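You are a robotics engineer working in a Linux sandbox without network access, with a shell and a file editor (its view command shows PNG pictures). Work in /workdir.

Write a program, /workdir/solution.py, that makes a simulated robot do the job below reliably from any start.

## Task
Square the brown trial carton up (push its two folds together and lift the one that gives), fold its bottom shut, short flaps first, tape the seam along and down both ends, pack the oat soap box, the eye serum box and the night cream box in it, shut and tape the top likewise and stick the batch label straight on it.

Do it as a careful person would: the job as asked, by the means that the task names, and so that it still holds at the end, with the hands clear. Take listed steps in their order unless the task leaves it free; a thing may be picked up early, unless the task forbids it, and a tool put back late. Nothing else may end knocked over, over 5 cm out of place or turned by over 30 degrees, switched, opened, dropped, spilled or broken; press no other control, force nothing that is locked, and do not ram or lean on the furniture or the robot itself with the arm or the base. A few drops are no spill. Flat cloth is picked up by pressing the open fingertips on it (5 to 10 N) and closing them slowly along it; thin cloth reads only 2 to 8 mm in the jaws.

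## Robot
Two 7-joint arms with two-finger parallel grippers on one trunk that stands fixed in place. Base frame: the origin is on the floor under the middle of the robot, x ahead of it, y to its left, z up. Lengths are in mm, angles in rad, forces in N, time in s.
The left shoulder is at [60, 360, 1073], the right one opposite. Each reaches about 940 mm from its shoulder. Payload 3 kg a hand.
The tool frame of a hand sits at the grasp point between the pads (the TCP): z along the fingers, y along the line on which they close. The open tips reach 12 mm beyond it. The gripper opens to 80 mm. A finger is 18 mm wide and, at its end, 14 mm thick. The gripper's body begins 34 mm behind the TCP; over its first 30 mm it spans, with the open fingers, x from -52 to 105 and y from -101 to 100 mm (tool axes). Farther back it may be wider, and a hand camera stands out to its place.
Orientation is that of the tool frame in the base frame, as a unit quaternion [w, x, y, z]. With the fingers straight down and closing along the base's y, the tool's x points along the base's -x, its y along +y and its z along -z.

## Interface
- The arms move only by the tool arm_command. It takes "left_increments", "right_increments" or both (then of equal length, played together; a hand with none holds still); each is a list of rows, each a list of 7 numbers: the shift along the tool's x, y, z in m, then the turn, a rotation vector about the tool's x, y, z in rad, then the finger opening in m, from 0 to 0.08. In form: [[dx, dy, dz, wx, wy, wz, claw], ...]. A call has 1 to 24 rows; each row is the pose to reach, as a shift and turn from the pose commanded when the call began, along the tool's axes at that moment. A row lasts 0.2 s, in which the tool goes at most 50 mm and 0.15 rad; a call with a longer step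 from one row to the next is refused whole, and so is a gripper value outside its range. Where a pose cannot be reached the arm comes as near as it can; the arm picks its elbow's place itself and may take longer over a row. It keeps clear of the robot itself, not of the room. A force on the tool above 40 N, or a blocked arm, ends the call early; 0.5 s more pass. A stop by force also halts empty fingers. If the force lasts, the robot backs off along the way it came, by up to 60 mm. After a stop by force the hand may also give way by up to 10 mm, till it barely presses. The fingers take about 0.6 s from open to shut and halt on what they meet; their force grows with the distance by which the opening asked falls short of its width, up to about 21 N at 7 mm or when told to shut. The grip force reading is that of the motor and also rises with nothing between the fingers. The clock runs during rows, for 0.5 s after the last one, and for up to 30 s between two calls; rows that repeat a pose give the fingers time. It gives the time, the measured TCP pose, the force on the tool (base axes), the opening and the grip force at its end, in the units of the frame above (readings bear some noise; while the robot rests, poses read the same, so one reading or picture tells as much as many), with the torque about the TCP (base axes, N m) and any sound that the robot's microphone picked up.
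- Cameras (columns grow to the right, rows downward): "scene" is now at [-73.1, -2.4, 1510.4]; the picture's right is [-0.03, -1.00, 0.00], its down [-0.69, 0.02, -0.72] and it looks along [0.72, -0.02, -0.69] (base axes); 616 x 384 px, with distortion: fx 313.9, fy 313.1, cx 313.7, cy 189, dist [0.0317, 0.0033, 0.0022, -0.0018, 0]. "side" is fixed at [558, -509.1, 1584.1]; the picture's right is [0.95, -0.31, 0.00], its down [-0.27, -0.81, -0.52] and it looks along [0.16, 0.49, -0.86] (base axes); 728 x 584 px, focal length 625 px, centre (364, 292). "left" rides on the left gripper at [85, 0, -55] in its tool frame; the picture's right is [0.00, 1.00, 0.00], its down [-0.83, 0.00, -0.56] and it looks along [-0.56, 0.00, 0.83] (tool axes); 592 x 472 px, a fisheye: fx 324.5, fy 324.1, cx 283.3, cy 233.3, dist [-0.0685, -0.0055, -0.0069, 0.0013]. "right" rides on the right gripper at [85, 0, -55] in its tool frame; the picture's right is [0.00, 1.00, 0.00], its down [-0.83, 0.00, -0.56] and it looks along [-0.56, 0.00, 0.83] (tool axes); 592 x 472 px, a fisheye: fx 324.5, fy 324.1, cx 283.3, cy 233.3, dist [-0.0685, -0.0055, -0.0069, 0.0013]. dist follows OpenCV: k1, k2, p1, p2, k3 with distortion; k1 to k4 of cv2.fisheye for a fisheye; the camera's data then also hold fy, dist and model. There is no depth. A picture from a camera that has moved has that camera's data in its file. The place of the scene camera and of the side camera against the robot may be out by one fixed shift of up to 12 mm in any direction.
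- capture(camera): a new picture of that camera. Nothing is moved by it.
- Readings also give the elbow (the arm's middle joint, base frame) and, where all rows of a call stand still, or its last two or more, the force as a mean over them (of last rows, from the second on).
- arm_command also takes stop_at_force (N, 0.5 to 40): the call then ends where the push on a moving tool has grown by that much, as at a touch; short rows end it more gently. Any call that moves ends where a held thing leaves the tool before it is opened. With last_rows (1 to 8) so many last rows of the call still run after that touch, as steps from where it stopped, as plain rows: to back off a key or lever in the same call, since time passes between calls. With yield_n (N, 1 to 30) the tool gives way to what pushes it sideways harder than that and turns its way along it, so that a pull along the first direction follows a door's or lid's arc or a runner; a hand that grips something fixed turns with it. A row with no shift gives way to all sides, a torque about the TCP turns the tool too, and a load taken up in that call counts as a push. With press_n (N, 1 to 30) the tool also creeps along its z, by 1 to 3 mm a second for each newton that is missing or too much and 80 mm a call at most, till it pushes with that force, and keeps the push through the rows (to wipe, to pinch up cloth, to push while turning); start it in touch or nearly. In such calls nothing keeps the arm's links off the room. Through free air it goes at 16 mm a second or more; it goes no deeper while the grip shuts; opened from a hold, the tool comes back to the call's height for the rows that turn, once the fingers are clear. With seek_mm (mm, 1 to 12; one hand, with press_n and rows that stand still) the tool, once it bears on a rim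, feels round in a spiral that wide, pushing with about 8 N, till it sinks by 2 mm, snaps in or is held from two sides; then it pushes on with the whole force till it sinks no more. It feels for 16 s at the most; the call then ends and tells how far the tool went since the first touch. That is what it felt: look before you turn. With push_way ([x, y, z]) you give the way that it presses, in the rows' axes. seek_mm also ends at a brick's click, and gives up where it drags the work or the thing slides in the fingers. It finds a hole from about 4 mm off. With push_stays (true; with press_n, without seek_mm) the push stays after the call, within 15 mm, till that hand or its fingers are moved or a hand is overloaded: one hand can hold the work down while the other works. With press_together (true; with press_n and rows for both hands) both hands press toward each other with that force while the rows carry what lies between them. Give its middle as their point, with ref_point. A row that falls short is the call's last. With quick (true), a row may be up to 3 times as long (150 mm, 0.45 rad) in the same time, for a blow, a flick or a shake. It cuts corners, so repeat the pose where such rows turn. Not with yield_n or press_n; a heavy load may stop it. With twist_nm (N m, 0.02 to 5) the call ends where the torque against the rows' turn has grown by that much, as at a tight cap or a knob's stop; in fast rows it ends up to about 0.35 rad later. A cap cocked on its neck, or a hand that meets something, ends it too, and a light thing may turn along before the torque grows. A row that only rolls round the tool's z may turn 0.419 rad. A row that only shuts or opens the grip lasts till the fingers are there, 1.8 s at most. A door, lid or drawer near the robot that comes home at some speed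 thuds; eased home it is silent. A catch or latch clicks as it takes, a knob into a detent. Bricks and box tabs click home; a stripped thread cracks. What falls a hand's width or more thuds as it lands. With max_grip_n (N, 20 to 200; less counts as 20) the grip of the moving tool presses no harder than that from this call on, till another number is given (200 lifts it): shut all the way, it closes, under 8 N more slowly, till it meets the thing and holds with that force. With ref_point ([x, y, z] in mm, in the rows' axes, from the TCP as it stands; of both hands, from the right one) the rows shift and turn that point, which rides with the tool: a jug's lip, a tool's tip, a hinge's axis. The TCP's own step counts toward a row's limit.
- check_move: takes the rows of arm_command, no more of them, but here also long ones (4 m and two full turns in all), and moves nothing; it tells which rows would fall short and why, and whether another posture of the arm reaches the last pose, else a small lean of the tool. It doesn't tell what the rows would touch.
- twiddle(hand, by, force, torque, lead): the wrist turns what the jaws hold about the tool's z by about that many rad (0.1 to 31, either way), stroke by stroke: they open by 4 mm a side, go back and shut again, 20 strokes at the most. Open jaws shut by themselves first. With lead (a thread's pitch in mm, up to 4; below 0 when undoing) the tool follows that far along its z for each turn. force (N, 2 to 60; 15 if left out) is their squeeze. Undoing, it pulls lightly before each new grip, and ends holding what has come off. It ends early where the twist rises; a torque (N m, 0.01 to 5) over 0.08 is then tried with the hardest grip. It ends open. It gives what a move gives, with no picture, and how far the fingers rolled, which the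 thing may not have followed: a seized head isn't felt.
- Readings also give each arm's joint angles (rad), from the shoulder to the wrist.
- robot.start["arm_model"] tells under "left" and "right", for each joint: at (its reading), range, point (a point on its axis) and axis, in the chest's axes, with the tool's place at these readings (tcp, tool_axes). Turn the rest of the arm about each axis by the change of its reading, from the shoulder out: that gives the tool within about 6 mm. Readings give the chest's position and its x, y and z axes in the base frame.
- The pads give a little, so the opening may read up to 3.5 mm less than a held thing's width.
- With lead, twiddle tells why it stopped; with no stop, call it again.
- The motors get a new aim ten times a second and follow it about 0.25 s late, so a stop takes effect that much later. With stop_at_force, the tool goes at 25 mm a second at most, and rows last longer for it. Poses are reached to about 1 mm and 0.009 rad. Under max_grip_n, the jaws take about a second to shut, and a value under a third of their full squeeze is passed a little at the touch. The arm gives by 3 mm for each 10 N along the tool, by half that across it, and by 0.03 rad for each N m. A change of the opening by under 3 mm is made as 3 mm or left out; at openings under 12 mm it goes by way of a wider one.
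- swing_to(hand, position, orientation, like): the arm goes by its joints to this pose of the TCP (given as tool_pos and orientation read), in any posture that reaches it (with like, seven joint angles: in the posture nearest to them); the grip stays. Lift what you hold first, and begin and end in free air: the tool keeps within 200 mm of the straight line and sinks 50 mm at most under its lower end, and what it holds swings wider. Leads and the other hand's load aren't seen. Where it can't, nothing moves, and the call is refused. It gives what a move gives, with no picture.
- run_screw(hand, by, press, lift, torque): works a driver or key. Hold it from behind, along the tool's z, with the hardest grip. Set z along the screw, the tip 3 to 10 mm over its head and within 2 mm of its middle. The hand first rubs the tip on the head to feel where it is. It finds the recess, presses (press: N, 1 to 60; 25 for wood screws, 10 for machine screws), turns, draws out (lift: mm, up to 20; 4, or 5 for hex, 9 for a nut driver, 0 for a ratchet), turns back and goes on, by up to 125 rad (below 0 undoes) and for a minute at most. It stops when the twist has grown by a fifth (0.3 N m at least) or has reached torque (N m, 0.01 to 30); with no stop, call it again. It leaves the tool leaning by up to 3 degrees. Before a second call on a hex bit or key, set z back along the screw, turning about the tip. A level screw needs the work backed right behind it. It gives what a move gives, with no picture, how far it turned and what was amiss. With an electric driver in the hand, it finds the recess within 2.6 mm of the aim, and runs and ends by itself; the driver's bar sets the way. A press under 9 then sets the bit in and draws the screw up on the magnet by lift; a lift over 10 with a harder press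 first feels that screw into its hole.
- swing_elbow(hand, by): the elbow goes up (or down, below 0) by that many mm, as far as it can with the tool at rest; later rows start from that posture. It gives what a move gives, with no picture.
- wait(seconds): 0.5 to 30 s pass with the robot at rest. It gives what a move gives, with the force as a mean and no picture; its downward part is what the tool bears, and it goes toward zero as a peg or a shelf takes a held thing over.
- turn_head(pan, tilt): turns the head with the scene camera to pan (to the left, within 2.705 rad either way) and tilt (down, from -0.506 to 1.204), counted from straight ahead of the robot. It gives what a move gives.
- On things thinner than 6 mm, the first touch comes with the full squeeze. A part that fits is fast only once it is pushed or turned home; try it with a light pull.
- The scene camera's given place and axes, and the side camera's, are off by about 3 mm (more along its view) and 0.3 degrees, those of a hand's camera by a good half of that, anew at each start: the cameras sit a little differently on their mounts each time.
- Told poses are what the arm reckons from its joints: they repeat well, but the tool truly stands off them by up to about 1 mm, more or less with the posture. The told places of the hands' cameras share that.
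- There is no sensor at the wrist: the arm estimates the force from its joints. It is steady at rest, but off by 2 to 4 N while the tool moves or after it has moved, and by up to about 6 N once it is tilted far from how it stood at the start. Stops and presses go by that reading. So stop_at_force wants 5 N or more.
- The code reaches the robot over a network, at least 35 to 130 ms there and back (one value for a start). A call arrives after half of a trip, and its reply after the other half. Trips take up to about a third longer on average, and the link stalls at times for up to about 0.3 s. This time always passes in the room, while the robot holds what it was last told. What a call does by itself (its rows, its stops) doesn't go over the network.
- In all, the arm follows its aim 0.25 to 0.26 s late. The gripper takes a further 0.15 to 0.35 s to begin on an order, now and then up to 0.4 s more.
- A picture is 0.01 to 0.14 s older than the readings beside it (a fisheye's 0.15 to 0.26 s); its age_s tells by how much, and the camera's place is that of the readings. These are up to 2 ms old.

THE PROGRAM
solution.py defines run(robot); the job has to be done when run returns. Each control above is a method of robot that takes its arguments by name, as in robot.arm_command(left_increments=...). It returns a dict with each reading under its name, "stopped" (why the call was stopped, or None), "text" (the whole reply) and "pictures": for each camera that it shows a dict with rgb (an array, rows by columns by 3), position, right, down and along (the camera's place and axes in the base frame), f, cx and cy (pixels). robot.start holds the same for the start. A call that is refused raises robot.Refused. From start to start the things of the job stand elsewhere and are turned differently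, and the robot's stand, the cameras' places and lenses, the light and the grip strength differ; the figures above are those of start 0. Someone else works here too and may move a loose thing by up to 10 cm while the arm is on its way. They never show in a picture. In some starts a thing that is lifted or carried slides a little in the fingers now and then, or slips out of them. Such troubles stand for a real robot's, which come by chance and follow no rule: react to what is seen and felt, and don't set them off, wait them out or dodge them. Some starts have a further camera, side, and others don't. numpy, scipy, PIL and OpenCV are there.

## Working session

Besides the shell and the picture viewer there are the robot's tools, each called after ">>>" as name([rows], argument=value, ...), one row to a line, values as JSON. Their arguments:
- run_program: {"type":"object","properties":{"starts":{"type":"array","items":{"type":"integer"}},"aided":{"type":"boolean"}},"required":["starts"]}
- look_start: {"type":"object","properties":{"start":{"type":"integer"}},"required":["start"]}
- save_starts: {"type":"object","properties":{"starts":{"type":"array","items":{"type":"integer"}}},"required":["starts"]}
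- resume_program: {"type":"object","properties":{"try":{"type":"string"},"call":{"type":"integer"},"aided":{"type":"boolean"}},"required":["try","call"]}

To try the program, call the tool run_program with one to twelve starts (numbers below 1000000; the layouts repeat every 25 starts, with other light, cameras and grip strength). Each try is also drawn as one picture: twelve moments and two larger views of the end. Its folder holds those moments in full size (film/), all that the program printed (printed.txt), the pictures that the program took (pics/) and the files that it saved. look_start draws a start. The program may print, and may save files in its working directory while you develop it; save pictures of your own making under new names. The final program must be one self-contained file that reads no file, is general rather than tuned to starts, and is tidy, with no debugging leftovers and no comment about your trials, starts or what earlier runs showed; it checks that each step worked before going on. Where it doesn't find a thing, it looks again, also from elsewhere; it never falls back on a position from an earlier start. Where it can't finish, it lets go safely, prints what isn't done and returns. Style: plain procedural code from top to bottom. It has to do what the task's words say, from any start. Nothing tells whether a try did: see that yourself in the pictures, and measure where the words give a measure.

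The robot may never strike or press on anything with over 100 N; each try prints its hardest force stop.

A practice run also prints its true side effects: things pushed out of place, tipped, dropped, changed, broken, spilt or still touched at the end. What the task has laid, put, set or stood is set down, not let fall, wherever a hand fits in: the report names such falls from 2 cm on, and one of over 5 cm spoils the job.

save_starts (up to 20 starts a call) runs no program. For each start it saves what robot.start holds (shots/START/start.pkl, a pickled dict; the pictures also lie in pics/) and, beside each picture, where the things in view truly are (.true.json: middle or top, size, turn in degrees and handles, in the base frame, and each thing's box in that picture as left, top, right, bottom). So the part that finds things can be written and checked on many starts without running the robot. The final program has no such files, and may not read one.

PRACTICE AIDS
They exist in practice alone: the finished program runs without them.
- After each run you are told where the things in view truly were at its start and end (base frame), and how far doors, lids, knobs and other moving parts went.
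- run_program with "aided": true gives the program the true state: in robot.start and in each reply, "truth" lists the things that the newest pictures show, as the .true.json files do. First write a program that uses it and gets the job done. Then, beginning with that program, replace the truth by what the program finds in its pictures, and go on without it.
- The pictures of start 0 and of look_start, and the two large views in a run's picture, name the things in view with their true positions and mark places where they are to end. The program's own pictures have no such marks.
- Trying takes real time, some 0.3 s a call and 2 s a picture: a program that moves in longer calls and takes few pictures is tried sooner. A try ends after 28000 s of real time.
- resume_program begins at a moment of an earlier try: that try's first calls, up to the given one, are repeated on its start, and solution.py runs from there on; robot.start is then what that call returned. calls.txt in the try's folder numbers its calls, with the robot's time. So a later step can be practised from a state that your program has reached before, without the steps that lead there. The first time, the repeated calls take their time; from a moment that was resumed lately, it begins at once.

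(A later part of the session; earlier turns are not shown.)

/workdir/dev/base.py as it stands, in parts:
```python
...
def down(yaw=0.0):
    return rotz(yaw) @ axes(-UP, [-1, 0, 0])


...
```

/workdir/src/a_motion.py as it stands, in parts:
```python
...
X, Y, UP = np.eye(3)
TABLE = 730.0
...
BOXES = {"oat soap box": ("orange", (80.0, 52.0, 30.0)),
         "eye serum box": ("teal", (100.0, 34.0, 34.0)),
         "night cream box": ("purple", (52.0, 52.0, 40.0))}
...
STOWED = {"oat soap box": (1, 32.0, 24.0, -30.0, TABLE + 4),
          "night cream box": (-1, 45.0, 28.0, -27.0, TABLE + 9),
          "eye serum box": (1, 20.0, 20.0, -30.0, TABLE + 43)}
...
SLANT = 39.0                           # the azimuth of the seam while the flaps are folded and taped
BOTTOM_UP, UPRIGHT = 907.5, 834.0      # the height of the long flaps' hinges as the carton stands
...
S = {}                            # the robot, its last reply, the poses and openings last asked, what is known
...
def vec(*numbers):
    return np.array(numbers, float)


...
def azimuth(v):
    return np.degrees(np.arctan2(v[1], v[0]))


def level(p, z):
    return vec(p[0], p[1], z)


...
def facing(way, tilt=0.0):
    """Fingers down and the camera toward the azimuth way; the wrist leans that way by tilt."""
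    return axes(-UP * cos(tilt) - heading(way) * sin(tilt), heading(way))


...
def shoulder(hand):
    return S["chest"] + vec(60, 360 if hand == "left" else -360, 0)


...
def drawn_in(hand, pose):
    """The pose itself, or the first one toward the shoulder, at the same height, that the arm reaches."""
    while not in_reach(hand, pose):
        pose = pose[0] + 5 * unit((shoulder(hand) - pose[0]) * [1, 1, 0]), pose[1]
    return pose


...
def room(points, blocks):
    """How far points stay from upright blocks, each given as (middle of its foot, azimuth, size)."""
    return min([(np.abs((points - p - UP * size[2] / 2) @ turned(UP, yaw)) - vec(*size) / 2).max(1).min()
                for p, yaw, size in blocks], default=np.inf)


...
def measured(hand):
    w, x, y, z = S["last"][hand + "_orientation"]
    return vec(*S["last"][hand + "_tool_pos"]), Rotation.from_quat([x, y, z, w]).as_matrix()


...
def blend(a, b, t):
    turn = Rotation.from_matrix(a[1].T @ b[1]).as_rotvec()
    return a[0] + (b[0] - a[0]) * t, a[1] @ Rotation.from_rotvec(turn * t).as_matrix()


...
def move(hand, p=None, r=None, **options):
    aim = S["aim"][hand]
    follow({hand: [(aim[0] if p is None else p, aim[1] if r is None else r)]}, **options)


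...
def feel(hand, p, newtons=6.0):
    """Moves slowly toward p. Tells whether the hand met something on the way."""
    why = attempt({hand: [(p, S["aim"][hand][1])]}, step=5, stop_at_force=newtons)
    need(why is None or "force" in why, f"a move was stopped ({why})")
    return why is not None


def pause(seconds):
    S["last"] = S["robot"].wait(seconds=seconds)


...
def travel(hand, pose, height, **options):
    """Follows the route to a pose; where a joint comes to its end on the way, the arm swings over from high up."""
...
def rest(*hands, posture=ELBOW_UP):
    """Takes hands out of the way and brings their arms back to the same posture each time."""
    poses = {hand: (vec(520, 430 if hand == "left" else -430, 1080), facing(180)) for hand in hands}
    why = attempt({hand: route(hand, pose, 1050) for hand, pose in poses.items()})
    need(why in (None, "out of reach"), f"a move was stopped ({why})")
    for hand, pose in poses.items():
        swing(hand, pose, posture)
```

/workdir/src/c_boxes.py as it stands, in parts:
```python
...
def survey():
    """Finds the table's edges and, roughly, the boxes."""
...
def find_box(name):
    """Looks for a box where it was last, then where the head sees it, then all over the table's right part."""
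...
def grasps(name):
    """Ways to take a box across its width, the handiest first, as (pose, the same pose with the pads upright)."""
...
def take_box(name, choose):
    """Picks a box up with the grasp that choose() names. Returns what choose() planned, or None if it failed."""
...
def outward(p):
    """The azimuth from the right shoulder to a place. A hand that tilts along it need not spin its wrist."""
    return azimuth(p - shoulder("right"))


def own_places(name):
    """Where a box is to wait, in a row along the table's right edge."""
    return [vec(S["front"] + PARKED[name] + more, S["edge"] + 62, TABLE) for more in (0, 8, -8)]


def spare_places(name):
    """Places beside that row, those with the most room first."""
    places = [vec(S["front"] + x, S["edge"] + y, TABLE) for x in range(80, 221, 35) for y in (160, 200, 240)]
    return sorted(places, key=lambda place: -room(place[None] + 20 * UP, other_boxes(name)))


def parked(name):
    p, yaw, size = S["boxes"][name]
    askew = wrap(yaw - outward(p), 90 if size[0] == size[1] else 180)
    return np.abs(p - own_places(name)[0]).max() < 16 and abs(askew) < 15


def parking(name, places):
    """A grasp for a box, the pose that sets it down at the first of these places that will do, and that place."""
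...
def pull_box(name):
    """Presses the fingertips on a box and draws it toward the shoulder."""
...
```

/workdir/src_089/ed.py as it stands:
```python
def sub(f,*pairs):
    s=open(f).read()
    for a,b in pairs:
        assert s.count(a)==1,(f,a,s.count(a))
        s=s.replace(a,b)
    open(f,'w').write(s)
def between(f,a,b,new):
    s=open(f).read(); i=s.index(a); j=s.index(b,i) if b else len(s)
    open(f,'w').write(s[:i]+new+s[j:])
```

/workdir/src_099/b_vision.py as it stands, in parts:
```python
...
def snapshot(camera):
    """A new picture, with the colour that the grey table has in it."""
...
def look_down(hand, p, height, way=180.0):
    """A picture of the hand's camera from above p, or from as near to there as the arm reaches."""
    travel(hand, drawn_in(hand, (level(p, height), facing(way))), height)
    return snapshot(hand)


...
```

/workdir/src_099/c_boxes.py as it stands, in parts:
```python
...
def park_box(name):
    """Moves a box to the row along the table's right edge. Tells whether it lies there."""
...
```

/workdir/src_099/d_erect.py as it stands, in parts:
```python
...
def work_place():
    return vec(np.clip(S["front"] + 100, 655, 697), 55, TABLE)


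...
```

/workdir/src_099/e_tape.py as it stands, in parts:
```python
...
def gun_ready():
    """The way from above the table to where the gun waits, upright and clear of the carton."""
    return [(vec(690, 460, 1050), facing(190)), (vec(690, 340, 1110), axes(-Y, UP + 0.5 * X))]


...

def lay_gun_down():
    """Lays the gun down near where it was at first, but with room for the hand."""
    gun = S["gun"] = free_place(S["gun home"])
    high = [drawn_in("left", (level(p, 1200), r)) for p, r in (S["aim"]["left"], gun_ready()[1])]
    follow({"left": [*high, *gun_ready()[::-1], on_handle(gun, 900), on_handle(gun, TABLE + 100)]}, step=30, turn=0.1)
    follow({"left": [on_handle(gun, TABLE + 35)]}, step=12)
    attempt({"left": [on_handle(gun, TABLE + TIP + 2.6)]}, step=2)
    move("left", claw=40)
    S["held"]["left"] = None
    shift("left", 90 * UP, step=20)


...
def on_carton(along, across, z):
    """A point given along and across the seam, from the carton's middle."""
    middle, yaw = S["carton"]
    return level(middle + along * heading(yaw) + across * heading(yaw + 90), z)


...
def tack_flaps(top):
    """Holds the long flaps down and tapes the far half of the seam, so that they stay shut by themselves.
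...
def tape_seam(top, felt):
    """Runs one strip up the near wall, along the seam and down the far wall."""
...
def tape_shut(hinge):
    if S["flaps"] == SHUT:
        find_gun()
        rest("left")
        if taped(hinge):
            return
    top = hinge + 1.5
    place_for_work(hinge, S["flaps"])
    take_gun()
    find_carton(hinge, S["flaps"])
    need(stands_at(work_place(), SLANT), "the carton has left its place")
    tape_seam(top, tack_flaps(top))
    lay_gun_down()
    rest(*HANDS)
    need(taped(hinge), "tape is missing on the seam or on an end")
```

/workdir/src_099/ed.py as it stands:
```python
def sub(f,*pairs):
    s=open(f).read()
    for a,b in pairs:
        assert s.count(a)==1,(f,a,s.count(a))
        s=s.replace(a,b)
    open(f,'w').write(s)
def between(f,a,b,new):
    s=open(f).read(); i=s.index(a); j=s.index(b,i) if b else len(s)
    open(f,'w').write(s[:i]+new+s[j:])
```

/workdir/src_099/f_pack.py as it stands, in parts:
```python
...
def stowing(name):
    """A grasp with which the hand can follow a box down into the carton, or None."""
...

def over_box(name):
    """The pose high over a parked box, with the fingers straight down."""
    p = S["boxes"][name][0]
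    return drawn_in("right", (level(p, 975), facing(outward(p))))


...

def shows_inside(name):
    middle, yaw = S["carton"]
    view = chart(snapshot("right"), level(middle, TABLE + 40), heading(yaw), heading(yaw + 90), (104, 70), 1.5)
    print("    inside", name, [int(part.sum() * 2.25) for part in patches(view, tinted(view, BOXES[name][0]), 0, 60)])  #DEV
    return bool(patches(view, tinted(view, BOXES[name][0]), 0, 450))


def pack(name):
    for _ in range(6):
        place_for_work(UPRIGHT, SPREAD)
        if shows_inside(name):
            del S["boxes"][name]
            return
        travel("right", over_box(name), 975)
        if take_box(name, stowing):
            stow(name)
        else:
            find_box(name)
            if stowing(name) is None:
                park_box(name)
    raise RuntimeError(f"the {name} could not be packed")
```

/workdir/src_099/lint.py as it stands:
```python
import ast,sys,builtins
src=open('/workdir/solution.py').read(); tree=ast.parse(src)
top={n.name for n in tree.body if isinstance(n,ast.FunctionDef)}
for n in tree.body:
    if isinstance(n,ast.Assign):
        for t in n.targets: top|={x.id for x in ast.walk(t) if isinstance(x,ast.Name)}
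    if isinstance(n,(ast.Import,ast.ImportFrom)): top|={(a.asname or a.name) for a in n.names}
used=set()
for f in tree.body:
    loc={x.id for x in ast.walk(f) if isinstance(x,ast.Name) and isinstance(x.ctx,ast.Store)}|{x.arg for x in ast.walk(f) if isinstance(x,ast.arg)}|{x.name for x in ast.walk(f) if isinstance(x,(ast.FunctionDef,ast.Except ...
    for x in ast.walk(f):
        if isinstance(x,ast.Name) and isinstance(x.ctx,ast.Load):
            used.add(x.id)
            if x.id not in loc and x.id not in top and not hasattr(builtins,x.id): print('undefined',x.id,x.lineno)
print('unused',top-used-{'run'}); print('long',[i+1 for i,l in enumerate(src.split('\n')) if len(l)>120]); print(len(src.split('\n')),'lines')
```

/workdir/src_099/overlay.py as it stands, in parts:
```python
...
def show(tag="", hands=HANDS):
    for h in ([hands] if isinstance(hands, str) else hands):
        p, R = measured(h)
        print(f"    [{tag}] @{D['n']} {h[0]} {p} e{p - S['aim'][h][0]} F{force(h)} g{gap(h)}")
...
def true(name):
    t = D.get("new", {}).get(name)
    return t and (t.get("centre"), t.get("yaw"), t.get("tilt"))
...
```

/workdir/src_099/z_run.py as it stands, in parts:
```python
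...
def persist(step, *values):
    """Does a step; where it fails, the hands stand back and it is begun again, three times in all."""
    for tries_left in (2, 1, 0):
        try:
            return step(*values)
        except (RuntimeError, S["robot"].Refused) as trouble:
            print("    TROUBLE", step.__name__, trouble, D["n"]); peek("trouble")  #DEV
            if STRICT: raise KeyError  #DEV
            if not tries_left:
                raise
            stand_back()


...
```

```bash
cat /tmp/bash_jobs.1000/b01bd8e9449a/stdout /tmp/bash_jobs.1000/b01bd8e9449a/stderr | cut -c1-230 | head -60
```

```text
20/0 front 556 edge -365 cream 0, soap 0, serum* 31, serum 0 stow [31, 51, 39] t 4.0
22/0 front 598 edge -533 soap 0, cream 0, serum* 41, serum 10 stow [31, 51, 39] t 3.2
19/1 front 561 edge -370 soap 0, cream!, cream 0, pull, serum* 6, serum 0 stow [31, 51, 39] t 6.3 LONG
22/1 front 604 edge -539 soap 0, cream!, cream 0, pull, serum*!, serum 23 stow [31, 51, 39] t 4.7 LONG
19/2 front 556 edge -378 soap!, cream 0, serum!, soap!, serum 12, soap!, soap 0 stow [31, 51, 39] t 8.2 LONG
24/2 front 548 edge -453 soap 0, cream 0, pull, serum*!, soap* 0, soap 0, cream*!, pull, serum* 10, serum!, serum 0 stow [31, 50, 39] t 9.3 LONG
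5/3 front 545 edge -554 serum 0, cream 0, soap!, soap!, soap!, soap 0 stow [31, 51, 39] t 6.9 LONG
22/4 front 600 edge -530 soap!, cream 0, soap 0, pull, serum*!, serum 20 stow [31, 51, 39] t 4.1 LONG
10/5 front 554 edge -414 cream 0, serum!, soap!, serum 0, cream* 0, cream 0, pull, soap* 0, soap 0 stow [31, 51, 39] t 10.3 LONG
11/5 front 570 edge -369 soap!, serum 12, cream* 0, soap*-, cream* 0, serum* 0, soap 0, cream 0, serum 0 stow [31, 51, 39] t 14.9 LONG
22/5 front 589 edge -530 soap!, cream 0, soap!, soap 0, serum* 41, serum 10 stow [31, 51, 39] t 6.1 LONG
11/6 front 566 edge -362 soap!, cream 0, soap 10, pull, serum* 20, serum 0 stow [31, 51, 39] t 5.0 LONG
11/8 front 567 edge -366 soap!, cream 0, serum 12, soap!, soap!, soap!, soap!, soap 0 stow [31, 51, 39] t 9.9 LONG
16/8 front 545 edge -518 soap!, cream 0, serum!, soap!, serum!, soap 0, serum 0 stow [31, 51, 39] t 8.4 LONG
20/8 front 562 edge -362 cream 0, soap 0, serum* 31, serum!, serum!, serum!, serum!, serum 0 stow [31, 51, 39] t 7.4 LONG
14/9 front 596 edge -579 soap!, cream 0, serum!, soap 0, serum!, serum 16 stow [31, 51, 39] t 5.3 LONG
10/10 front 546 edge -412 cream 0, serum 0, pull, soap*-, cream* 0, cream!, cream!, cream 0, serum* 0, serum 0, pull, soap* 0, soap 0 stow [31, 51, 39] t 16.0 LONG
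11/10 front 558 edge -367 soap 0, cream!, cream!, cream 0, pull, serum*!, serum!, serum 0 stow [31, 51, 39] t 8.4 LONG
4/11 front 548 edge -368 soap!, serum 10, cream!, soap!, cream 0, soap!, soap 0 stow [31, 51, 39] t 6.2 LONG
10/11 front 553 edge -412 cream 0, serum!, soap!, serum 10, soap!, cream* 0, cream!, cream 0, serum* 0, serum 0, pull, soap* 0, soap 0 stow [31, 51, 39] t 14.7 LONG
19/11 front 557 edge -369 soap 0, cream!, cream!, cream 0, pull, serum* 41, serum 0 stow [31, 51, 39] t 8.6 LONG
20/11 front 552 edge -363 cream!, soap 0, serum!, cream 0, serum* 32, serum 0 stow [31, 51, 39] t 6.0 LONG

real	11m26.372s
user	21m48.281s
sys	0m2.307s
```

```bash
cd /workdir/src; cat > /tmp/e.py <<'E'
from ed import *
between('c_boxes.py','def move_box(name, places):','    plan = take_box(name, lambda',
'''def too_far(name):
    return np.linalg.norm((S["boxes"][name][0] - shoulder("right"))[:2]) > 760 and not grasps(name)


def move_box(name, places):
    """Moves a box to one of these places, and notes where it then lies."""
    if too_far(name):
        pull_box(name)
        find_box(name)
''')
between('c_boxes.py','def park_boxes():',None,
'''def free_box(name):
    """Moves a box to a spare place, and before it the box next to it where that is in the hand's way."""
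    others = sorted(set(S["boxes"]) - {name}, key=lambda other: room(S["boxes"][name][0][None], [S["boxes"][other]]))
    if others and not too_far(name) and not parking(name, spare_places(name)):
        move_box(others[0], spare_places(others[0]))
    move_box(name, spare_places(name))


def park_boxes():
    """Sets the boxes aside, so that the carton has room."""
    for name in BOXES:
        find_box(name)
    for k in range(14):
        waiting = sorted((name for name in BOXES if not parked(name)), key=lambda name: S["boxes"][name][0][1])
        if not waiting:
            return rest("right")
        name = next((name for name in waiting if parking(name, own_places(name))), None)
        if name:
            move_box(name, own_places(name))
        else:
            free_box(waiting[k % len(waiting)])
    raise RuntimeError("the boxes could not be set aside")
''')
E
PYTHONPATH=. python3 /tmp/e.py; (python3 /tmp/parksim.py 12 | cut -c1-230 > /tmp/parksim.out 2>&1 &) ; grep -n '"clear"' *.py
```

```text
b_vision.py:235:    travel(hand, pose, max(pose[0][2] - 60, S["clear"]))
c_boxes.py:34:        if near is not None and note_box(look_down("right", near, S["clear"]), name, near):
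c_boxes.py:80:        travel("right", drawn_back(plan[0], 110), S["clear"], claw=opening_for(box))
c_boxes.py:149:    travel("right", drawn_in("right", (top + 50 * UP, r)), S["clear"], claw=0)
```

```bash
cd /workdir/src; cat > /tmp/e.py <<'E'
from ed import *
between('f_pack.py','def over_box(name):','def shows_inside',
'''def over_box(name, height):
    """The pose over a box that has the fingers straight down."""
    p = S["boxes"][name][0]
    return drawn_in("right", (level(p, height), facing(outward(p))))


def stow(name):
    """Carries the box in the right hand low over the table to the carton, lifts it in and sets it down.

    A box that meets the rim is moved toward the seam.
    """
    side, _, reach, tilt, floor = STOWED[name]
    size, r = S["boxes"][name][2], facing(S["carton"][1] + side * 90, tilt)
    beside = vec(730, -220, TABLE + size[2] + 85)
    if abs(azimuth(S["aim"]["right"][1][:, 0])) < 45:
        move("right", *over_box(name, beside[2]), step=25)
    if S["aim"]["right"][0][1] < beside[1]:
        move("right", beside, step=25)
        travel("right", (level(beside, 975), r), 0, step=25)
    height = 975
    for inward in (0, 4, 8):
        p = on_carton(0, side * (reach - inward), floor + size[2] + 1)
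        travel("right", (level(p, height), r), height, step=30)
        if not feel("right", p + 30 * UP, 10):
            feel("right", p)
        show("set", "right")  #DEV
        if measured("right")[0][2] < UPRIGHT - 6:
            move("right", claw=size[1] + 16)
            S["held"]["right"] = None
            return move("right", level(p, 975), step=20)
        height = measured("right")[0][2] + 12
    raise RuntimeError(f"the {name} does not go down into the carton")


''')
sub('f_pack.py',('over_box(name), 975)','over_box(name, 975), 975)'),
 ('''            if stowing(name) is None:
                park_box(name)
''','''            if stowing(name) is None:
                move_box(name, own_places(name) + spare_places(name))
'''))
sub('z_run.py',('three times in all','five times in all'),('for tries_left in (2, 1, 0):','for tries_left in range(4, -1, -1):'))
sub('e_tape.py',('def lay_gun_down():\n    """Lays the gun down near where it was at first, but with room for the hand."""',
 'def lay_gun_down(height=1200):\n    """Takes the gun off the carton at a height and lays it near where it was at first, but with room for the hand."""'),
 ('level(p, 1200), r)) for p, r in (S["aim"]["left"], gun_ready()[1])]','level(p, height), r)) for p, r in (S["aim"]["left"], gun_ready()[1])]'),
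 ('''    tape_seam(top, tack_flaps(top))
    lay_gun_down()''','''    tape_seam(top, tack_flaps(top))
    lay_gun_down(max(top + 240, 1110))'''))
E
PYTHONPATH=. python3 /tmp/e.py; cat trace.txt; ./mk.py final && python3 lint.py; cat /tmp/parksim.out
```

```text
fetch_carton pop_open bend_square tumble slide_by_flap slide_by_ends take_gun tack_flaps tape_seam lay_gun_down take_box stow
unused set()
long []
1790 lines
```

```bash
cd /workdir/src; cat > /tmp/code.py <<'E'
survey()
S["carton"] = work_place(), SLANT
import random
rng = random.Random(int(S["chest"][2] * 10) + int(S["edge"]))
order = ["A", "C", "B"]; rng.shuffle(order)
for k in order + order[:1]:
    persist(take_gun)
    a, b = gun_ready()
    move("left", *{"A": b, "B": blend(a, b, 0.5), "C": a}[k], step=30, turn=0.1)
    move("left", claw=34); pause(2)
    S["held"]["left"] = None
    rest("left"); snapshot("scene"); t1 = true("blue tape gun")
    look_down("left", vec(700, 450, 0), 1100)
    print("DROP", k, "home", S["gun home"][0][:2], "feeder", S["feeder"][0][:2], "->", t1, true("blue tape gun"), true("label feeder"), true("batch label"))
persist(return_gun)
rest("left")
E
PEEK=0 ./mk.py dev "$(cat /tmp/code.py)"
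```

```text
(no output)
```

>>> run_program(starts=[0,3,11,18,7,22], aided=true)

```text
start 0: the program ran to its end; ended at 213 s after 142 calls; force stops 0; side effects: none; picture: runs/100_start0/film.png
truly, at the start (base frame, mm): brown trial carton middle [735.0, 105.0, 732.0], turned -90.0 degrees; oat soap box middle [609.0, -346.0, 745.0], turned 164.0 degrees; brown trial carton inside top [690.0, 105.0, 808.0], turned -90.0 degrees; eye serum box middle [826.0, -206.0, 747.0], turned -142.0 degrees; night cream box middle [751.0, -374.0, 750.0], turned -60.0 degrees; batch label middle [675.0, 315.0, 805.0], turned -90.0 degrees; label feeder middle [701.0, 315.0, 767.0], turned -90.0 degrees; brown trial carton left bottom flap middle [650.0, 140.0, 738.0], turned to 0.0 degrees (shut 90.0, open 0.0); brown trial carton left wall middle [735.0, 140.0, 738.0], turned to 2.0 degrees (shut 90.0, open 0.0); brown trial carton front bottom flap middle [646.0, 105.0, 732.0], turned to 0.0 degrees (shut 90.0, open 0.0); blue tape gun middle [764.0, 469.0, 759.0], turned 10.0 degrees; brown trial carton left top flap middle [820.0, 140.0, 738.0], turned to 0.0 degrees (shut 90.0, open 0.0); brown trial carton right bottom flap middle [650.0, -80.0, 734.0], turned to -0.0 degrees (shut 90.0, open 0.0); brown trial carton back bottom flap middle [646.0, -45.0, 741.0], turned to 0.0 degrees (shut 90.0, open 0.0); brown trial carton front top flap middle [824.0, 105.0, 732.0], turned to 0.0 degrees (shut 90.0, open 0.0); brown trial carton right wall middle [735.0, -80.0, 734.0], turned to 2.0 degrees (shut 90.0, open 0.0)
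truly, at the end (base frame, mm): oat soap box middle [609.0, -346.0, 745.0], turned 164.0 degrees; brown trial carton inside top [690.0, 105.0, 808.0], turned -90.0 degrees; eye serum box middle [826.0, -206.0, 747.0], turned -142.0 degrees; night cream box middle [751.0, -374.0, 750.0], turned -60.0 degrees; batch label middle [675.0, 315.0, 805.0], turned -90.0 degrees; blue tape gun middle [871.0, 119.0, 765.0], turned -13.0 degrees; brown trial carton left top flap middle [820.0, 140.0, 738.0], turned to 0.4 degrees (shut 90.0, open 0.0); brown trial carton front top flap middle [824.0, 105.0, 732.0], turned to -0.0 degrees (shut 90.0, open 0.0); brown trial carton left wall middle [735.0, 140.0, 738.0], turned to 2.0 degrees (shut 90.0, open 0.0); brown trial carton back top flap middle [824.0, -45.0, 741.0], turned to 0.0 degrees (shut 90.0, open 0.0); brown trial carton left bottom flap middle [650.0, 140.0, 738.0], turned to 0.1 degrees (shut 90.0, open 0.0); brown trial carton front bottom flap middle [646.0, 105.0, 732.0], turned to 0.3 degrees (shut 90.0, open 0.0); label feeder middle [701.0, 315.0, 767.0], turned -90.0 degrees; brown trial carton back wall middle [735.0, -45.0, 741.0], turned to 178.0 degrees (shut 90.0, open 0.0); brown trial carton right top flap middle [820.0, -80.0, 734.0], turned to -0.0 degrees (shut 90.0, open 0.0); brown trial carton right wall middle [735.0, -80.0, 734.0], turned to 2.0 degrees (shut 90.0, open 0.0)
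truly, parts that move: brown trial carton left bottom flap turns from 90 (shut) to 0 (open) degrees: 0 at the start, 0 to 0.4 on the way, 0.1 at the end; brown trial carton left wall turns from 90 (shut) to 0 (open) degrees: 2 at the start, 2 to 2 on the way, 2 at the end; brown trial carton front bottom flap turns from 90 (shut) to 0 (open) degrees: 0 at the start, 0 to 0.3 on the way, 0.3 at the end; brown trial carton left top flap turns from 90 (shut) to 0 (open) degrees: 0 at the start, 0 to 0.4 on the way, 0.4 at the end; brown trial carton right bottom flap turns from 90 (shut) to 0 (open) degrees: -0 at the start, -0 to -0 on the way, -0 at the end; brown trial carton back bottom flap turns from 90 (shut) to 0 (open) degrees: 0 at the start, 0 to 0 on the way, 0 at the end; brown trial carton front top flap turns from 90 (shut) to 0 (open) degrees: 0 at the start, 0 to 0 on the way, -0 at the end; brown trial carton right wall turns from 90 (shut) to 0 (open) degrees: 2 at the start, 2 to 2 on the way, 2 at the end

END @142 t=212.6 real=158

start 3: the program ran to its end; ended at 363 s after 259 calls; force stops 0; side effects: tc gun on the floor; picture: runs/100_start3/film.png
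truly, at the start (base frame, mm): oat soap box middle [664.0, -316.0, 745.0], turned 43.0 degrees; brown trial carton inside top [677.0, 139.0, 808.0], turned -88.0 degrees; eye serum box middle [795.0, -206.0, 747.0], turned 50.0 degrees; night cream box middle [770.0, -316.0, 750.0], turned -54.0 degrees; batch label middle [725.0, 349.0, 805.0], turned -87.0 degrees; brown trial carton left bottom flap middle [636.0, 173.0, 738.0], turned to 0.0 degrees (shut 90.0, open 0.0); brown trial carton front bottom flap middle [633.0, 138.0, 732.0], turned to 0.0 degrees (shut 90.0, open 0.0); label feeder middle [751.0, 350.0, 767.0], turned -87.0 degrees; brown trial carton left wall middle [721.0, 175.0, 738.0], turned to 2.0 degrees (shut 90.0, open 0.0); brown trial carton back bottom flap middle [637.0, -12.0, 741.0], turned to 0.0 degrees (shut 90.0, open 0.0); brown trial carton left top flap middle [806.0, 178.0, 738.0], turned to 0.0 degrees (shut 90.0, open 0.0)
truly, at the end (base frame, mm): brown trial carton middle [722.0, 140.0, 732.0], turned -88.0 degrees; oat soap box middle [664.0, -316.0, 745.0], turned 43.0 degrees; brown trial carton inside top [677.0, 139.0, 808.0], turned -88.0 degrees; eye serum box middle [795.0, -206.0, 747.0], turned 50.0 degrees; night cream box middle [770.0, -316.0, 750.0], turned -54.0 degrees; batch label middle [725.0, 349.0, 805.0], turned -87.0 degrees; label feeder middle [751.0, 350.0, 767.0], turned -87.0 degrees; brown trial carton left bottom flap middle [636.0, 173.0, 738.0], turned to 0.0 degrees (shut 90.0, open 0.0); brown trial carton left wall middle [721.0, 175.0, 738.0], turned to 2.0 degrees (shut 90.0, open 0.0); brown trial carton front bottom flap middle [633.0, 138.0, 732.0], turned to 0.0 degrees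 (shut 90.0, open 0.0); brown trial carton left top flap middle [806.0, 178.0, 738.0], turned to 0.0 degrees (shut 90.0, open 0.0); brown trial carton front top flap middle [810.0, 143.0, 732.0], turned to 0.0 degrees (shut 90.0, open 0.0); brown trial carton back bottom flap middle [637.0, -12.0, 741.0], turned to 0.0 degrees (shut 90.0, open 0.0)
truly, parts that move: brown trial carton left bottom flap turns from 90 (shut) to 0 (open) degrees: 0 at the start, 0 to 0 on the way, 0 at the end; brown trial carton front bottom flap turns from 90 (shut) to 0 (open) degrees: 0 at the start, 0 to 0 on the way, 0 at the end; brown trial carton left wall turns from 90 (shut) to 0 (open) degrees: 2 at the start, 2 to 2 on the way, 2 at the end; brown trial carton back bottom flap turns from 90 (shut) to 0 (open) degrees: 0 at the start, 0 to 0 on the way, 0 at the end; brown trial carton left top flap turns from 90 (shut) to 0 (open) degrees: 0 at the start, 0 to 0 on the way, 0 at the end; brown trial carton front top flap turns from 90 (shut) to 0 (open) degrees: 0 at the start, 0 to 0 on the way, 0 at the end; brown trial carton back wall turns from 90 (shut) to 0 (open) degrees: 178 at the start, 178 to 178 on the way, 178 at the end; brown trial carton back top flap turns from 90 (shut) to 0 (open) degrees: 0 at the start, 0 to 0 on the way, 0 at the end

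END @259 t=362.9 real=292

start 11: the program ran to its end; ended at 236 s after 179 calls; force stops 0; side effects: none; picture: runs/100_start11/film.png
truly, at the start (base frame, mm): brown trial carton middle [735.0, 305.0, 732.0], turned -90.0 degrees; oat soap box middle [692.0, -212.0, 745.0], turned 38.0 degrees; brown trial carton inside top [690.0, 305.0, 808.0], turned -90.0 degrees; eye serum box middle [817.0, -70.0, 747.0], turned 119.0 degrees; night cream box middle [639.0, -77.0, 750.0], turned 87.0 degrees; batch label middle [675.0, 515.0, 805.0], turned -90.0 degrees; label feeder middle [701.0, 515.0, 767.0], turned -90.0 degrees; brown trial carton left bottom flap middle [650.0, 340.0, 738.0], turned to 0.0 degrees (shut 90.0, open 0.0); brown trial carton front bottom flap middle [646.0, 305.0, 732.0], turned to 0.0 degrees (shut 90.0, open 0.0); brown trial carton left wall middle [735.0, 340.0, 738.0], turned to 2.0 degrees (shut 90.0, open 0.0); brown trial carton right bottom flap middle [650.0, 120.0, 734.0], turned to -0.0 degrees (shut 90.0, open 0.0); brown trial carton back bottom flap middle [646.0, 155.0, 741.0], turned to 0.0 degrees (shut 90.0, open 0.0); brown trial carton back wall middle [735.0, 155.0, 741.0], turned to 178.0 degrees (shut 90.0, open 0.0); brown trial carton left top flap middle [820.0, 340.0, 738.0], turned to 0.0 degrees (shut 90.0, open 0.0); blue tape gun middle [764.0, 669.0, 759.0], turned 10.0 degrees; brown trial carton front top flap middle [824.0, 305.0, 732.0], turned to 0.0 degrees (shut 90.0, open 0.0)
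truly, at the end (base frame, mm): brown trial carton middle [735.0, 305.0, 732.0], turned -90.0 degrees; oat soap box middle [692.0, -212.0, 745.0], turned 38.0 degrees; brown trial carton inside top [690.0, 305.0, 808.0], turned -90.0 degrees; eye serum box middle [817.0, -70.0, 747.0], turned 119.0 degrees; night cream box middle [639.0, -77.0, 750.0], turned 87.0 degrees; batch label middle [675.0, 515.0, 805.0], turned -90.0 degrees; label feeder middle [701.0, 515.0, 767.0], turned -90.0 degrees; blue tape gun middle [801.0, 539.0, 813.0], turned -38.0 degrees; brown trial carton left bottom flap middle [650.0, 340.0, 738.0], turned to 0.0 degrees (shut 90.0, open 0.0); brown trial carton left wall middle [735.0, 340.0, 738.0], turned to 2.0 degrees (shut 90.0, open 0.0); brown trial carton front bottom flap middle [646.0, 305.0, 732.0], turned to 0.0 degrees (shut 90.0, open 0.0); brown trial carton left top flap middle [820.0, 340.0, 738.0], turned to 0.0 degrees (shut 90.0, open 0.0); brown trial carton front top flap middle [824.0, 305.0, 732.0], turned to 0.0 degrees (shut 90.0, open 0.0); brown trial carton back bottom flap middle [646.0, 155.0, 741.0], turned to 0.0 degrees (shut 90.0, open 0.0); brown trial carton back wall middle [735.0, 155.0, 741.0], turned to 178.0 degrees (shut 90.0, open 0.0)
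truly, parts that move: brown trial carton left bottom flap turns from 90 (shut) to 0 (open) degrees: 0 at the start, 0 to 0 on the way, 0 at the end; brown trial carton front bottom flap turns from 90 (shut) to 0 (open) degrees: 0 at the start, 0 to 0 on the way, 0 at the end; brown trial carton left wall turns from 90 (shut) to 0 (open) degrees: 2 at the start, 2 to 2 on the way, 2 at the end; brown trial carton right bottom flap turns from 90 (shut) to 0 (open) degrees: -0 at the start, -0 to -0 on the way, -0 at the end; brown trial carton back bottom flap turns from 90 (shut) to 0 (open) degrees: 0 at the start, 0 to 0 on the way, 0 at the end; brown trial carton back wall turns from 90 (shut) to 0 (open) degrees: 178 at the start, 178 to 178 on the way, 178 at the end; brown trial carton left top flap turns from 90 (shut) to 0 (open) degrees: 0 at the start, 0 to 0 on the way, 0 at the end; brown trial carton front top flap turns from 90 (shut) to 0 (open) degrees: 0 at the start, 0 to 0 on the way, 0 at the end

END @179 t=235.9 real=183

start 18: the program ran to its end; ended at 237 s after 179 calls; force stops 0; side effects: none; picture: runs/100_start18/film.png
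truly, at the start (base frame, mm): brown trial carton middle [735.0, 255.0, 732.0], turned -90.0 degrees; oat soap box middle [668.0, -141.0, 745.0], turned 93.0 degrees; brown trial carton inside top [690.0, 255.0, 808.0], turned -90.0 degrees; eye serum box middle [698.0, -275.0, 747.0], turned -57.0 degrees; night cream box middle [583.0, -252.0, 750.0], turned 109.0 degrees; batch label middle [675.0, 465.0, 805.0], turned -90.0 degrees; brown trial carton left bottom flap middle [650.0, 290.0, 738.0], turned to 0.0 degrees (shut 90.0, open 0.0); label feeder middle [701.0, 465.0, 767.0], turned -90.0 degrees; brown trial carton front bottom flap middle [646.0, 255.0, 732.0], turned to 0.0 degrees (shut 90.0, open 0.0); brown trial carton left wall middle [735.0, 290.0, 738.0], turned to 2.0 degrees (shut 90.0, open 0.0); brown trial carton right bottom flap middle [650.0, 70.0, 734.0], turned to -0.0 degrees (shut 90.0, open 0.0); brown trial carton back bottom flap middle [646.0, 105.0, 741.0], turned to 0.0 degrees (shut 90.0, open 0.0); brown trial carton right wall middle [735.0, 70.0, 734.0], turned to 2.0 degrees (shut 90.0, open 0.0); brown trial carton back wall middle [735.0, 105.0, 741.0], turned to 178.0 degrees (shut 90.0, open 0.0); brown trial carton left top flap middle [820.0, 290.0, 738.0], turned to 0.0 degrees (shut 90.0, open 0.0)
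truly, at the end (base frame, mm): brown trial carton middle [735.0, 255.0, 732.0], turned -90.0 degrees; oat soap box middle [668.0, -141.0, 745.0], turned 93.0 degrees; brown trial carton inside top [690.0, 255.0, 809.0], turned -90.0 degrees; eye serum box middle [698.0, -275.0, 747.0], turned -57.0 degrees; night cream box middle [583.0, -252.0, 750.0], turned 109.0 degrees; batch label middle [675.0, 465.0, 805.0], turned -90.0 degrees; label feeder middle [701.0, 465.0, 767.0], turned -90.0 degrees; blue tape gun middle [533.0, 297.0, 756.0], turned -21.0 degrees; brown trial carton left bottom flap middle [650.0, 290.0, 738.0], turned to 0.6 degrees (shut 90.0, open 0.0); brown trial carton left wall middle [735.0, 290.0, 738.0], turned to 2.0 degrees (shut 90.0, open 0.0); brown trial carton front bottom flap middle [646.0, 255.0, 732.0], turned to -0.2 degrees (shut 90.0, open 0.0); brown trial carton left top flap middle [820.0, 290.0, 738.0], turned to 0.0 degrees (shut 90.0, open 0.0); brown trial carton front top flap middle [824.0, 255.0, 732.0], turned to 0.1 degrees (shut 90.0, open 0.0); brown trial carton back bottom flap middle [646.0, 105.0, 741.0], turned to 0.0 degrees (shut 90.0, open 0.0); brown trial carton back wall middle [735.0, 105.0, 741.0], turned to 178.0 degrees (shut 90.0, open 0.0)
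truly, parts that move: brown trial carton left bottom flap turns from 90 (shut) to 0 (open) degrees: 0 at the start, 0 to 0.6 on the way, 0.6 at the end; brown trial carton front bottom flap turns from 90 (shut) to 0 (open) degrees: 0 at the start, -0.2 to 0 on the way, -0.2 at the end; brown trial carton left wall turns from 90 (shut) to 0 (open) degrees: 2 at the start, 2 to 2 on the way, 2 at the end; brown trial carton right bottom flap turns from 90 (shut) to 0 (open) degrees: -0 at the start, -0 to -0 on the way, -0 at the end; brown trial carton back bottom flap turns from 90 (shut) to 0 (open) degrees: 0 at the start, 0 to 0 on the way, 0 at the end; brown trial carton right wall turns from 90 (shut) to 0 (open) degrees: 2 at the start, 2 to 2 on the way, 2 at the end; brown trial carton back wall turns from 90 (shut) to 0 (open) degrees: 178 at the start, 178 to 178 on the way, 178 at the end; brown trial carton left top flap turns from 90 (shut) to 0 (open) degrees: 0 at the start, 0 to 0 on the way, 0 at the end

END @179 t=237.3 real=183

start 7: the program ran to its end; ended at 216 s after 164 calls; force stops 0; side effects: none; picture: runs/100_start7/film.png
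truly, at the start (base frame, mm): brown trial carton middle [714.0, 208.0, 732.0], turned -89.0 degrees; oat soap box middle [626.0, -235.0, 745.0], turned -31.0 degrees; brown trial carton inside top [669.0, 207.0, 808.0], turned -89.0 degrees; eye serum box middle [840.0, -171.0, 747.0], turned -99.0 degrees; night cream box middle [629.0, -118.0, 750.0], turned -146.0 degrees; batch label middle [713.0, 453.0, 805.0], turned -94.0 degrees; brown trial carton left bottom flap middle [628.0, 241.0, 738.0], turned to 0.0 degrees (shut 90.0, open 0.0); brown trial carton front bottom flap middle [625.0, 206.0, 732.0], turned to 0.0 degrees (shut 90.0, open 0.0); brown trial carton left wall middle [713.0, 243.0, 738.0], turned to 2.0 degrees (shut 90.0, open 0.0); label feeder middle [739.0, 451.0, 767.0], turned -94.0 degrees; brown trial carton back bottom flap middle [628.0, 56.0, 741.0], turned to 0.0 degrees (shut 90.0, open 0.0); brown trial carton left top flap middle [798.0, 245.0, 738.0], turned to 0.0 degrees (shut 90.0, open 0.0); brown trial carton front top flap middle [803.0, 210.0, 732.0], turned to 0.0 degrees (shut 90.0, open 0.0); brown trial carton back wall middle [717.0, 59.0, 741.0], turned to 178.0 degrees (shut 90.0, open 0.0)
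truly, at the end (base frame, mm): brown trial carton middle [714.0, 208.0, 732.0], turned -89.0 degrees; oat soap box middle [626.0, -235.0, 745.0], turned -31.0 degrees; brown trial carton inside top [669.0, 207.0, 808.0], turned -89.0 degrees; eye serum box middle [840.0, -171.0, 747.0], turned -99.0 degrees; night cream box middle [629.0, -118.0, 750.0], turned -146.0 degrees; batch label middle [713.0, 452.0, 805.0], turned -94.0 degrees; blue tape gun middle [720.0, 481.0, 835.0], turned 1.0 degrees; label feeder middle [739.0, 451.0, 767.0], turned -94.0 degrees; brown trial carton left bottom flap middle [628.0, 241.0, 738.0], turned to 0.0 degrees (shut 90.0, open 0.0); brown trial carton left wall middle [713.0, 243.0, 738.0], turned to 2.0 degrees (shut 90.0, open 0.0); brown trial carton front bottom flap middle [625.0, 206.0, 732.0], turned to 0.0 degrees (shut 90.0, open 0.0); brown trial carton left top flap middle [798.0, 245.0, 738.0], turned to 0.0 degrees (shut 90.0, open 0.0); brown trial carton front top flap middle [803.0, 210.0, 732.0], turned to 0.0 degrees (shut 90.0, open 0.0)
truly, parts that move: brown trial carton left bottom flap turns from 90 (shut) to 0 (open) degrees: 0 at the start, 0 to 0 on the way, 0 at the end; brown trial carton front bottom flap turns from 90 (shut) to 0 (open) degrees: 0 at the start, 0 to 0 on the way, 0 at the end; brown trial carton left wall turns from 90 (shut) to 0 (open) degrees: 2 at the start, 2 to 2 on the way, 2 at the end; brown trial carton back bottom flap turns from 90 (shut) to 0 (open) degrees: 0 at the start, 0 to 0 on the way, 0 at the end; brown trial carton left top flap turns from 90 (shut) to 0 (open) degrees: 0 at the start, 0 to 0 on the way, 0 at the end; brown trial carton front top flap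 turns from 90 (shut) to 0 (open) degrees: 0 at the start, 0 to 0 on the way, 0 at the end; brown trial carton back wall turns from 90 (shut) to 0 (open) degrees: 178 at the start, 178 to 178 on the way, 178 at the end

END @164 t=216.1 real=167

start 22: the program ran to its end; ended at 240 s after 179 calls; force stops 0; side effects: tc gun on the floor; picture: runs/100_start22/film.png
truly, at the start (base frame, mm): brown trial carton middle [715.0, 129.0, 732.0], turned -94.0 degrees; oat soap box middle [690.0, -330.0, 745.0], turned -150.0 degrees; brown trial carton inside top [671.0, 132.0, 808.0], turned -94.0 degrees; eye serum box middle [912.0, -115.0, 747.0], turned -17.0 degrees; night cream box middle [750.0, -194.0, 750.0], turned -76.0 degrees; batch label middle [759.0, 347.0, 805.0], turned -81.0 degrees; brown trial carton left bottom flap middle [633.0, 170.0, 738.0], turned to 0.0 degrees (shut 90.0, open 0.0); brown trial carton front bottom flap middle [627.0, 136.0, 732.0], turned to 0.0 degrees (shut 90.0, open 0.0); brown trial carton left wall middle [718.0, 164.0, 738.0], turned to 2.0 degrees (shut 90.0, open 0.0); brown trial carton right bottom flap middle [618.0, -49.0, 734.0], turned to -0.0 degrees (shut 90.0, open 0.0); brown trial carton back bottom flap middle [616.0, -14.0, 741.0], turned to 0.0 degrees (shut 90.0, open 0.0); label feeder middle [785.0, 351.0, 767.0], turned -81.0 degrees; brown trial carton back wall middle [705.0, -20.0, 741.0], turned to 178.0 degrees (shut 90.0, open 0.0); brown trial carton left top flap middle [803.0, 158.0, 738.0], turned to 0.0 degrees (shut 90.0, open 0.0); brown trial carton back top flap middle [793.0, -27.0, 741.0], turned to 0.0 degrees (shut 90.0, open 0.0); brown trial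 carton front top flap middle [804.0, 123.0, 732.0], turned to 0.0 degrees (shut 90.0, open 0.0)
truly, at the end (base frame, mm): brown trial carton middle [715.0, 129.0, 732.0], turned -94.0 degrees; oat soap box middle [690.0, -330.0, 745.0], turned -150.0 degrees; brown trial carton inside top [671.0, 132.0, 808.0], turned -94.0 degrees; eye serum box middle [912.0, -115.0, 747.0], turned -17.0 degrees; night cream box middle [750.0, -194.0, 750.0], turned -76.0 degrees; batch label middle [759.0, 347.0, 805.0], turned -81.0 degrees; label feeder middle [785.0, 351.0, 767.0], turned -81.0 degrees; brown trial carton left bottom flap middle [633.0, 170.0, 738.0], turned to 0.0 degrees (shut 90.0, open 0.0); brown trial carton left wall middle [718.0, 164.0, 738.0], turned to 2.0 degrees (shut 90.0, open 0.0); brown trial carton front bottom flap middle [627.0, 136.0, 732.0], turned to 0.0 degrees (shut 90.0, open 0.0); brown trial carton left top flap middle [803.0, 158.0, 738.0], turned to 0.0 degrees (shut 90.0, open 0.0); brown trial carton front top flap middle [804.0, 123.0, 732.0], turned to 0.0 degrees (shut 90.0, open 0.0); brown trial carton back bottom flap middle [616.0, -14.0, 741.0], turned to 0.0 degrees (shut 90.0, open 0.0); brown trial carton back wall middle [705.0, -20.0, 741.0], turned to 178.0 degrees (shut 90.0, open 0.0)
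truly, parts that move: brown trial carton left bottom flap turns from 90 (shut) to 0 (open) degrees: 0 at the start, 0 to 0 on the way, 0 at the end; brown trial carton front bottom flap turns from 90 (shut) to 0 (open) degrees: 0 at the start, 0 to 0 on the way, 0 at the end; brown trial carton left wall turns from 90 (shut) to 0 (open) degrees: 2 at the start, 2 to 2 on the way, 2 at the end; brown trial carton right bottom flap turns from 90 (shut) to 0 (open) degrees: -0 at the start, -0 to -0 on the way, -0 at the end; brown trial carton back bottom flap turns from 90 (shut) to 0 (open) degrees: 0 at the start, 0 to 0 on the way, 0 at the end; brown trial carton back wall turns from 90 (shut) to 0 (open) degrees: 178 at the start, 178 to 178 on the way, 178 at the end; brown trial carton left top flap turns from 90 (shut) to 0 (open) degrees: 0 at the start, 0 to 0 on the way, 0 at the end; brown trial carton back top flap turns from 90 (shut) to 0 (open) degrees: 0 at the start, 0 to 0 on the way, 0 at the end

END @179 t=239.4 real=180
```

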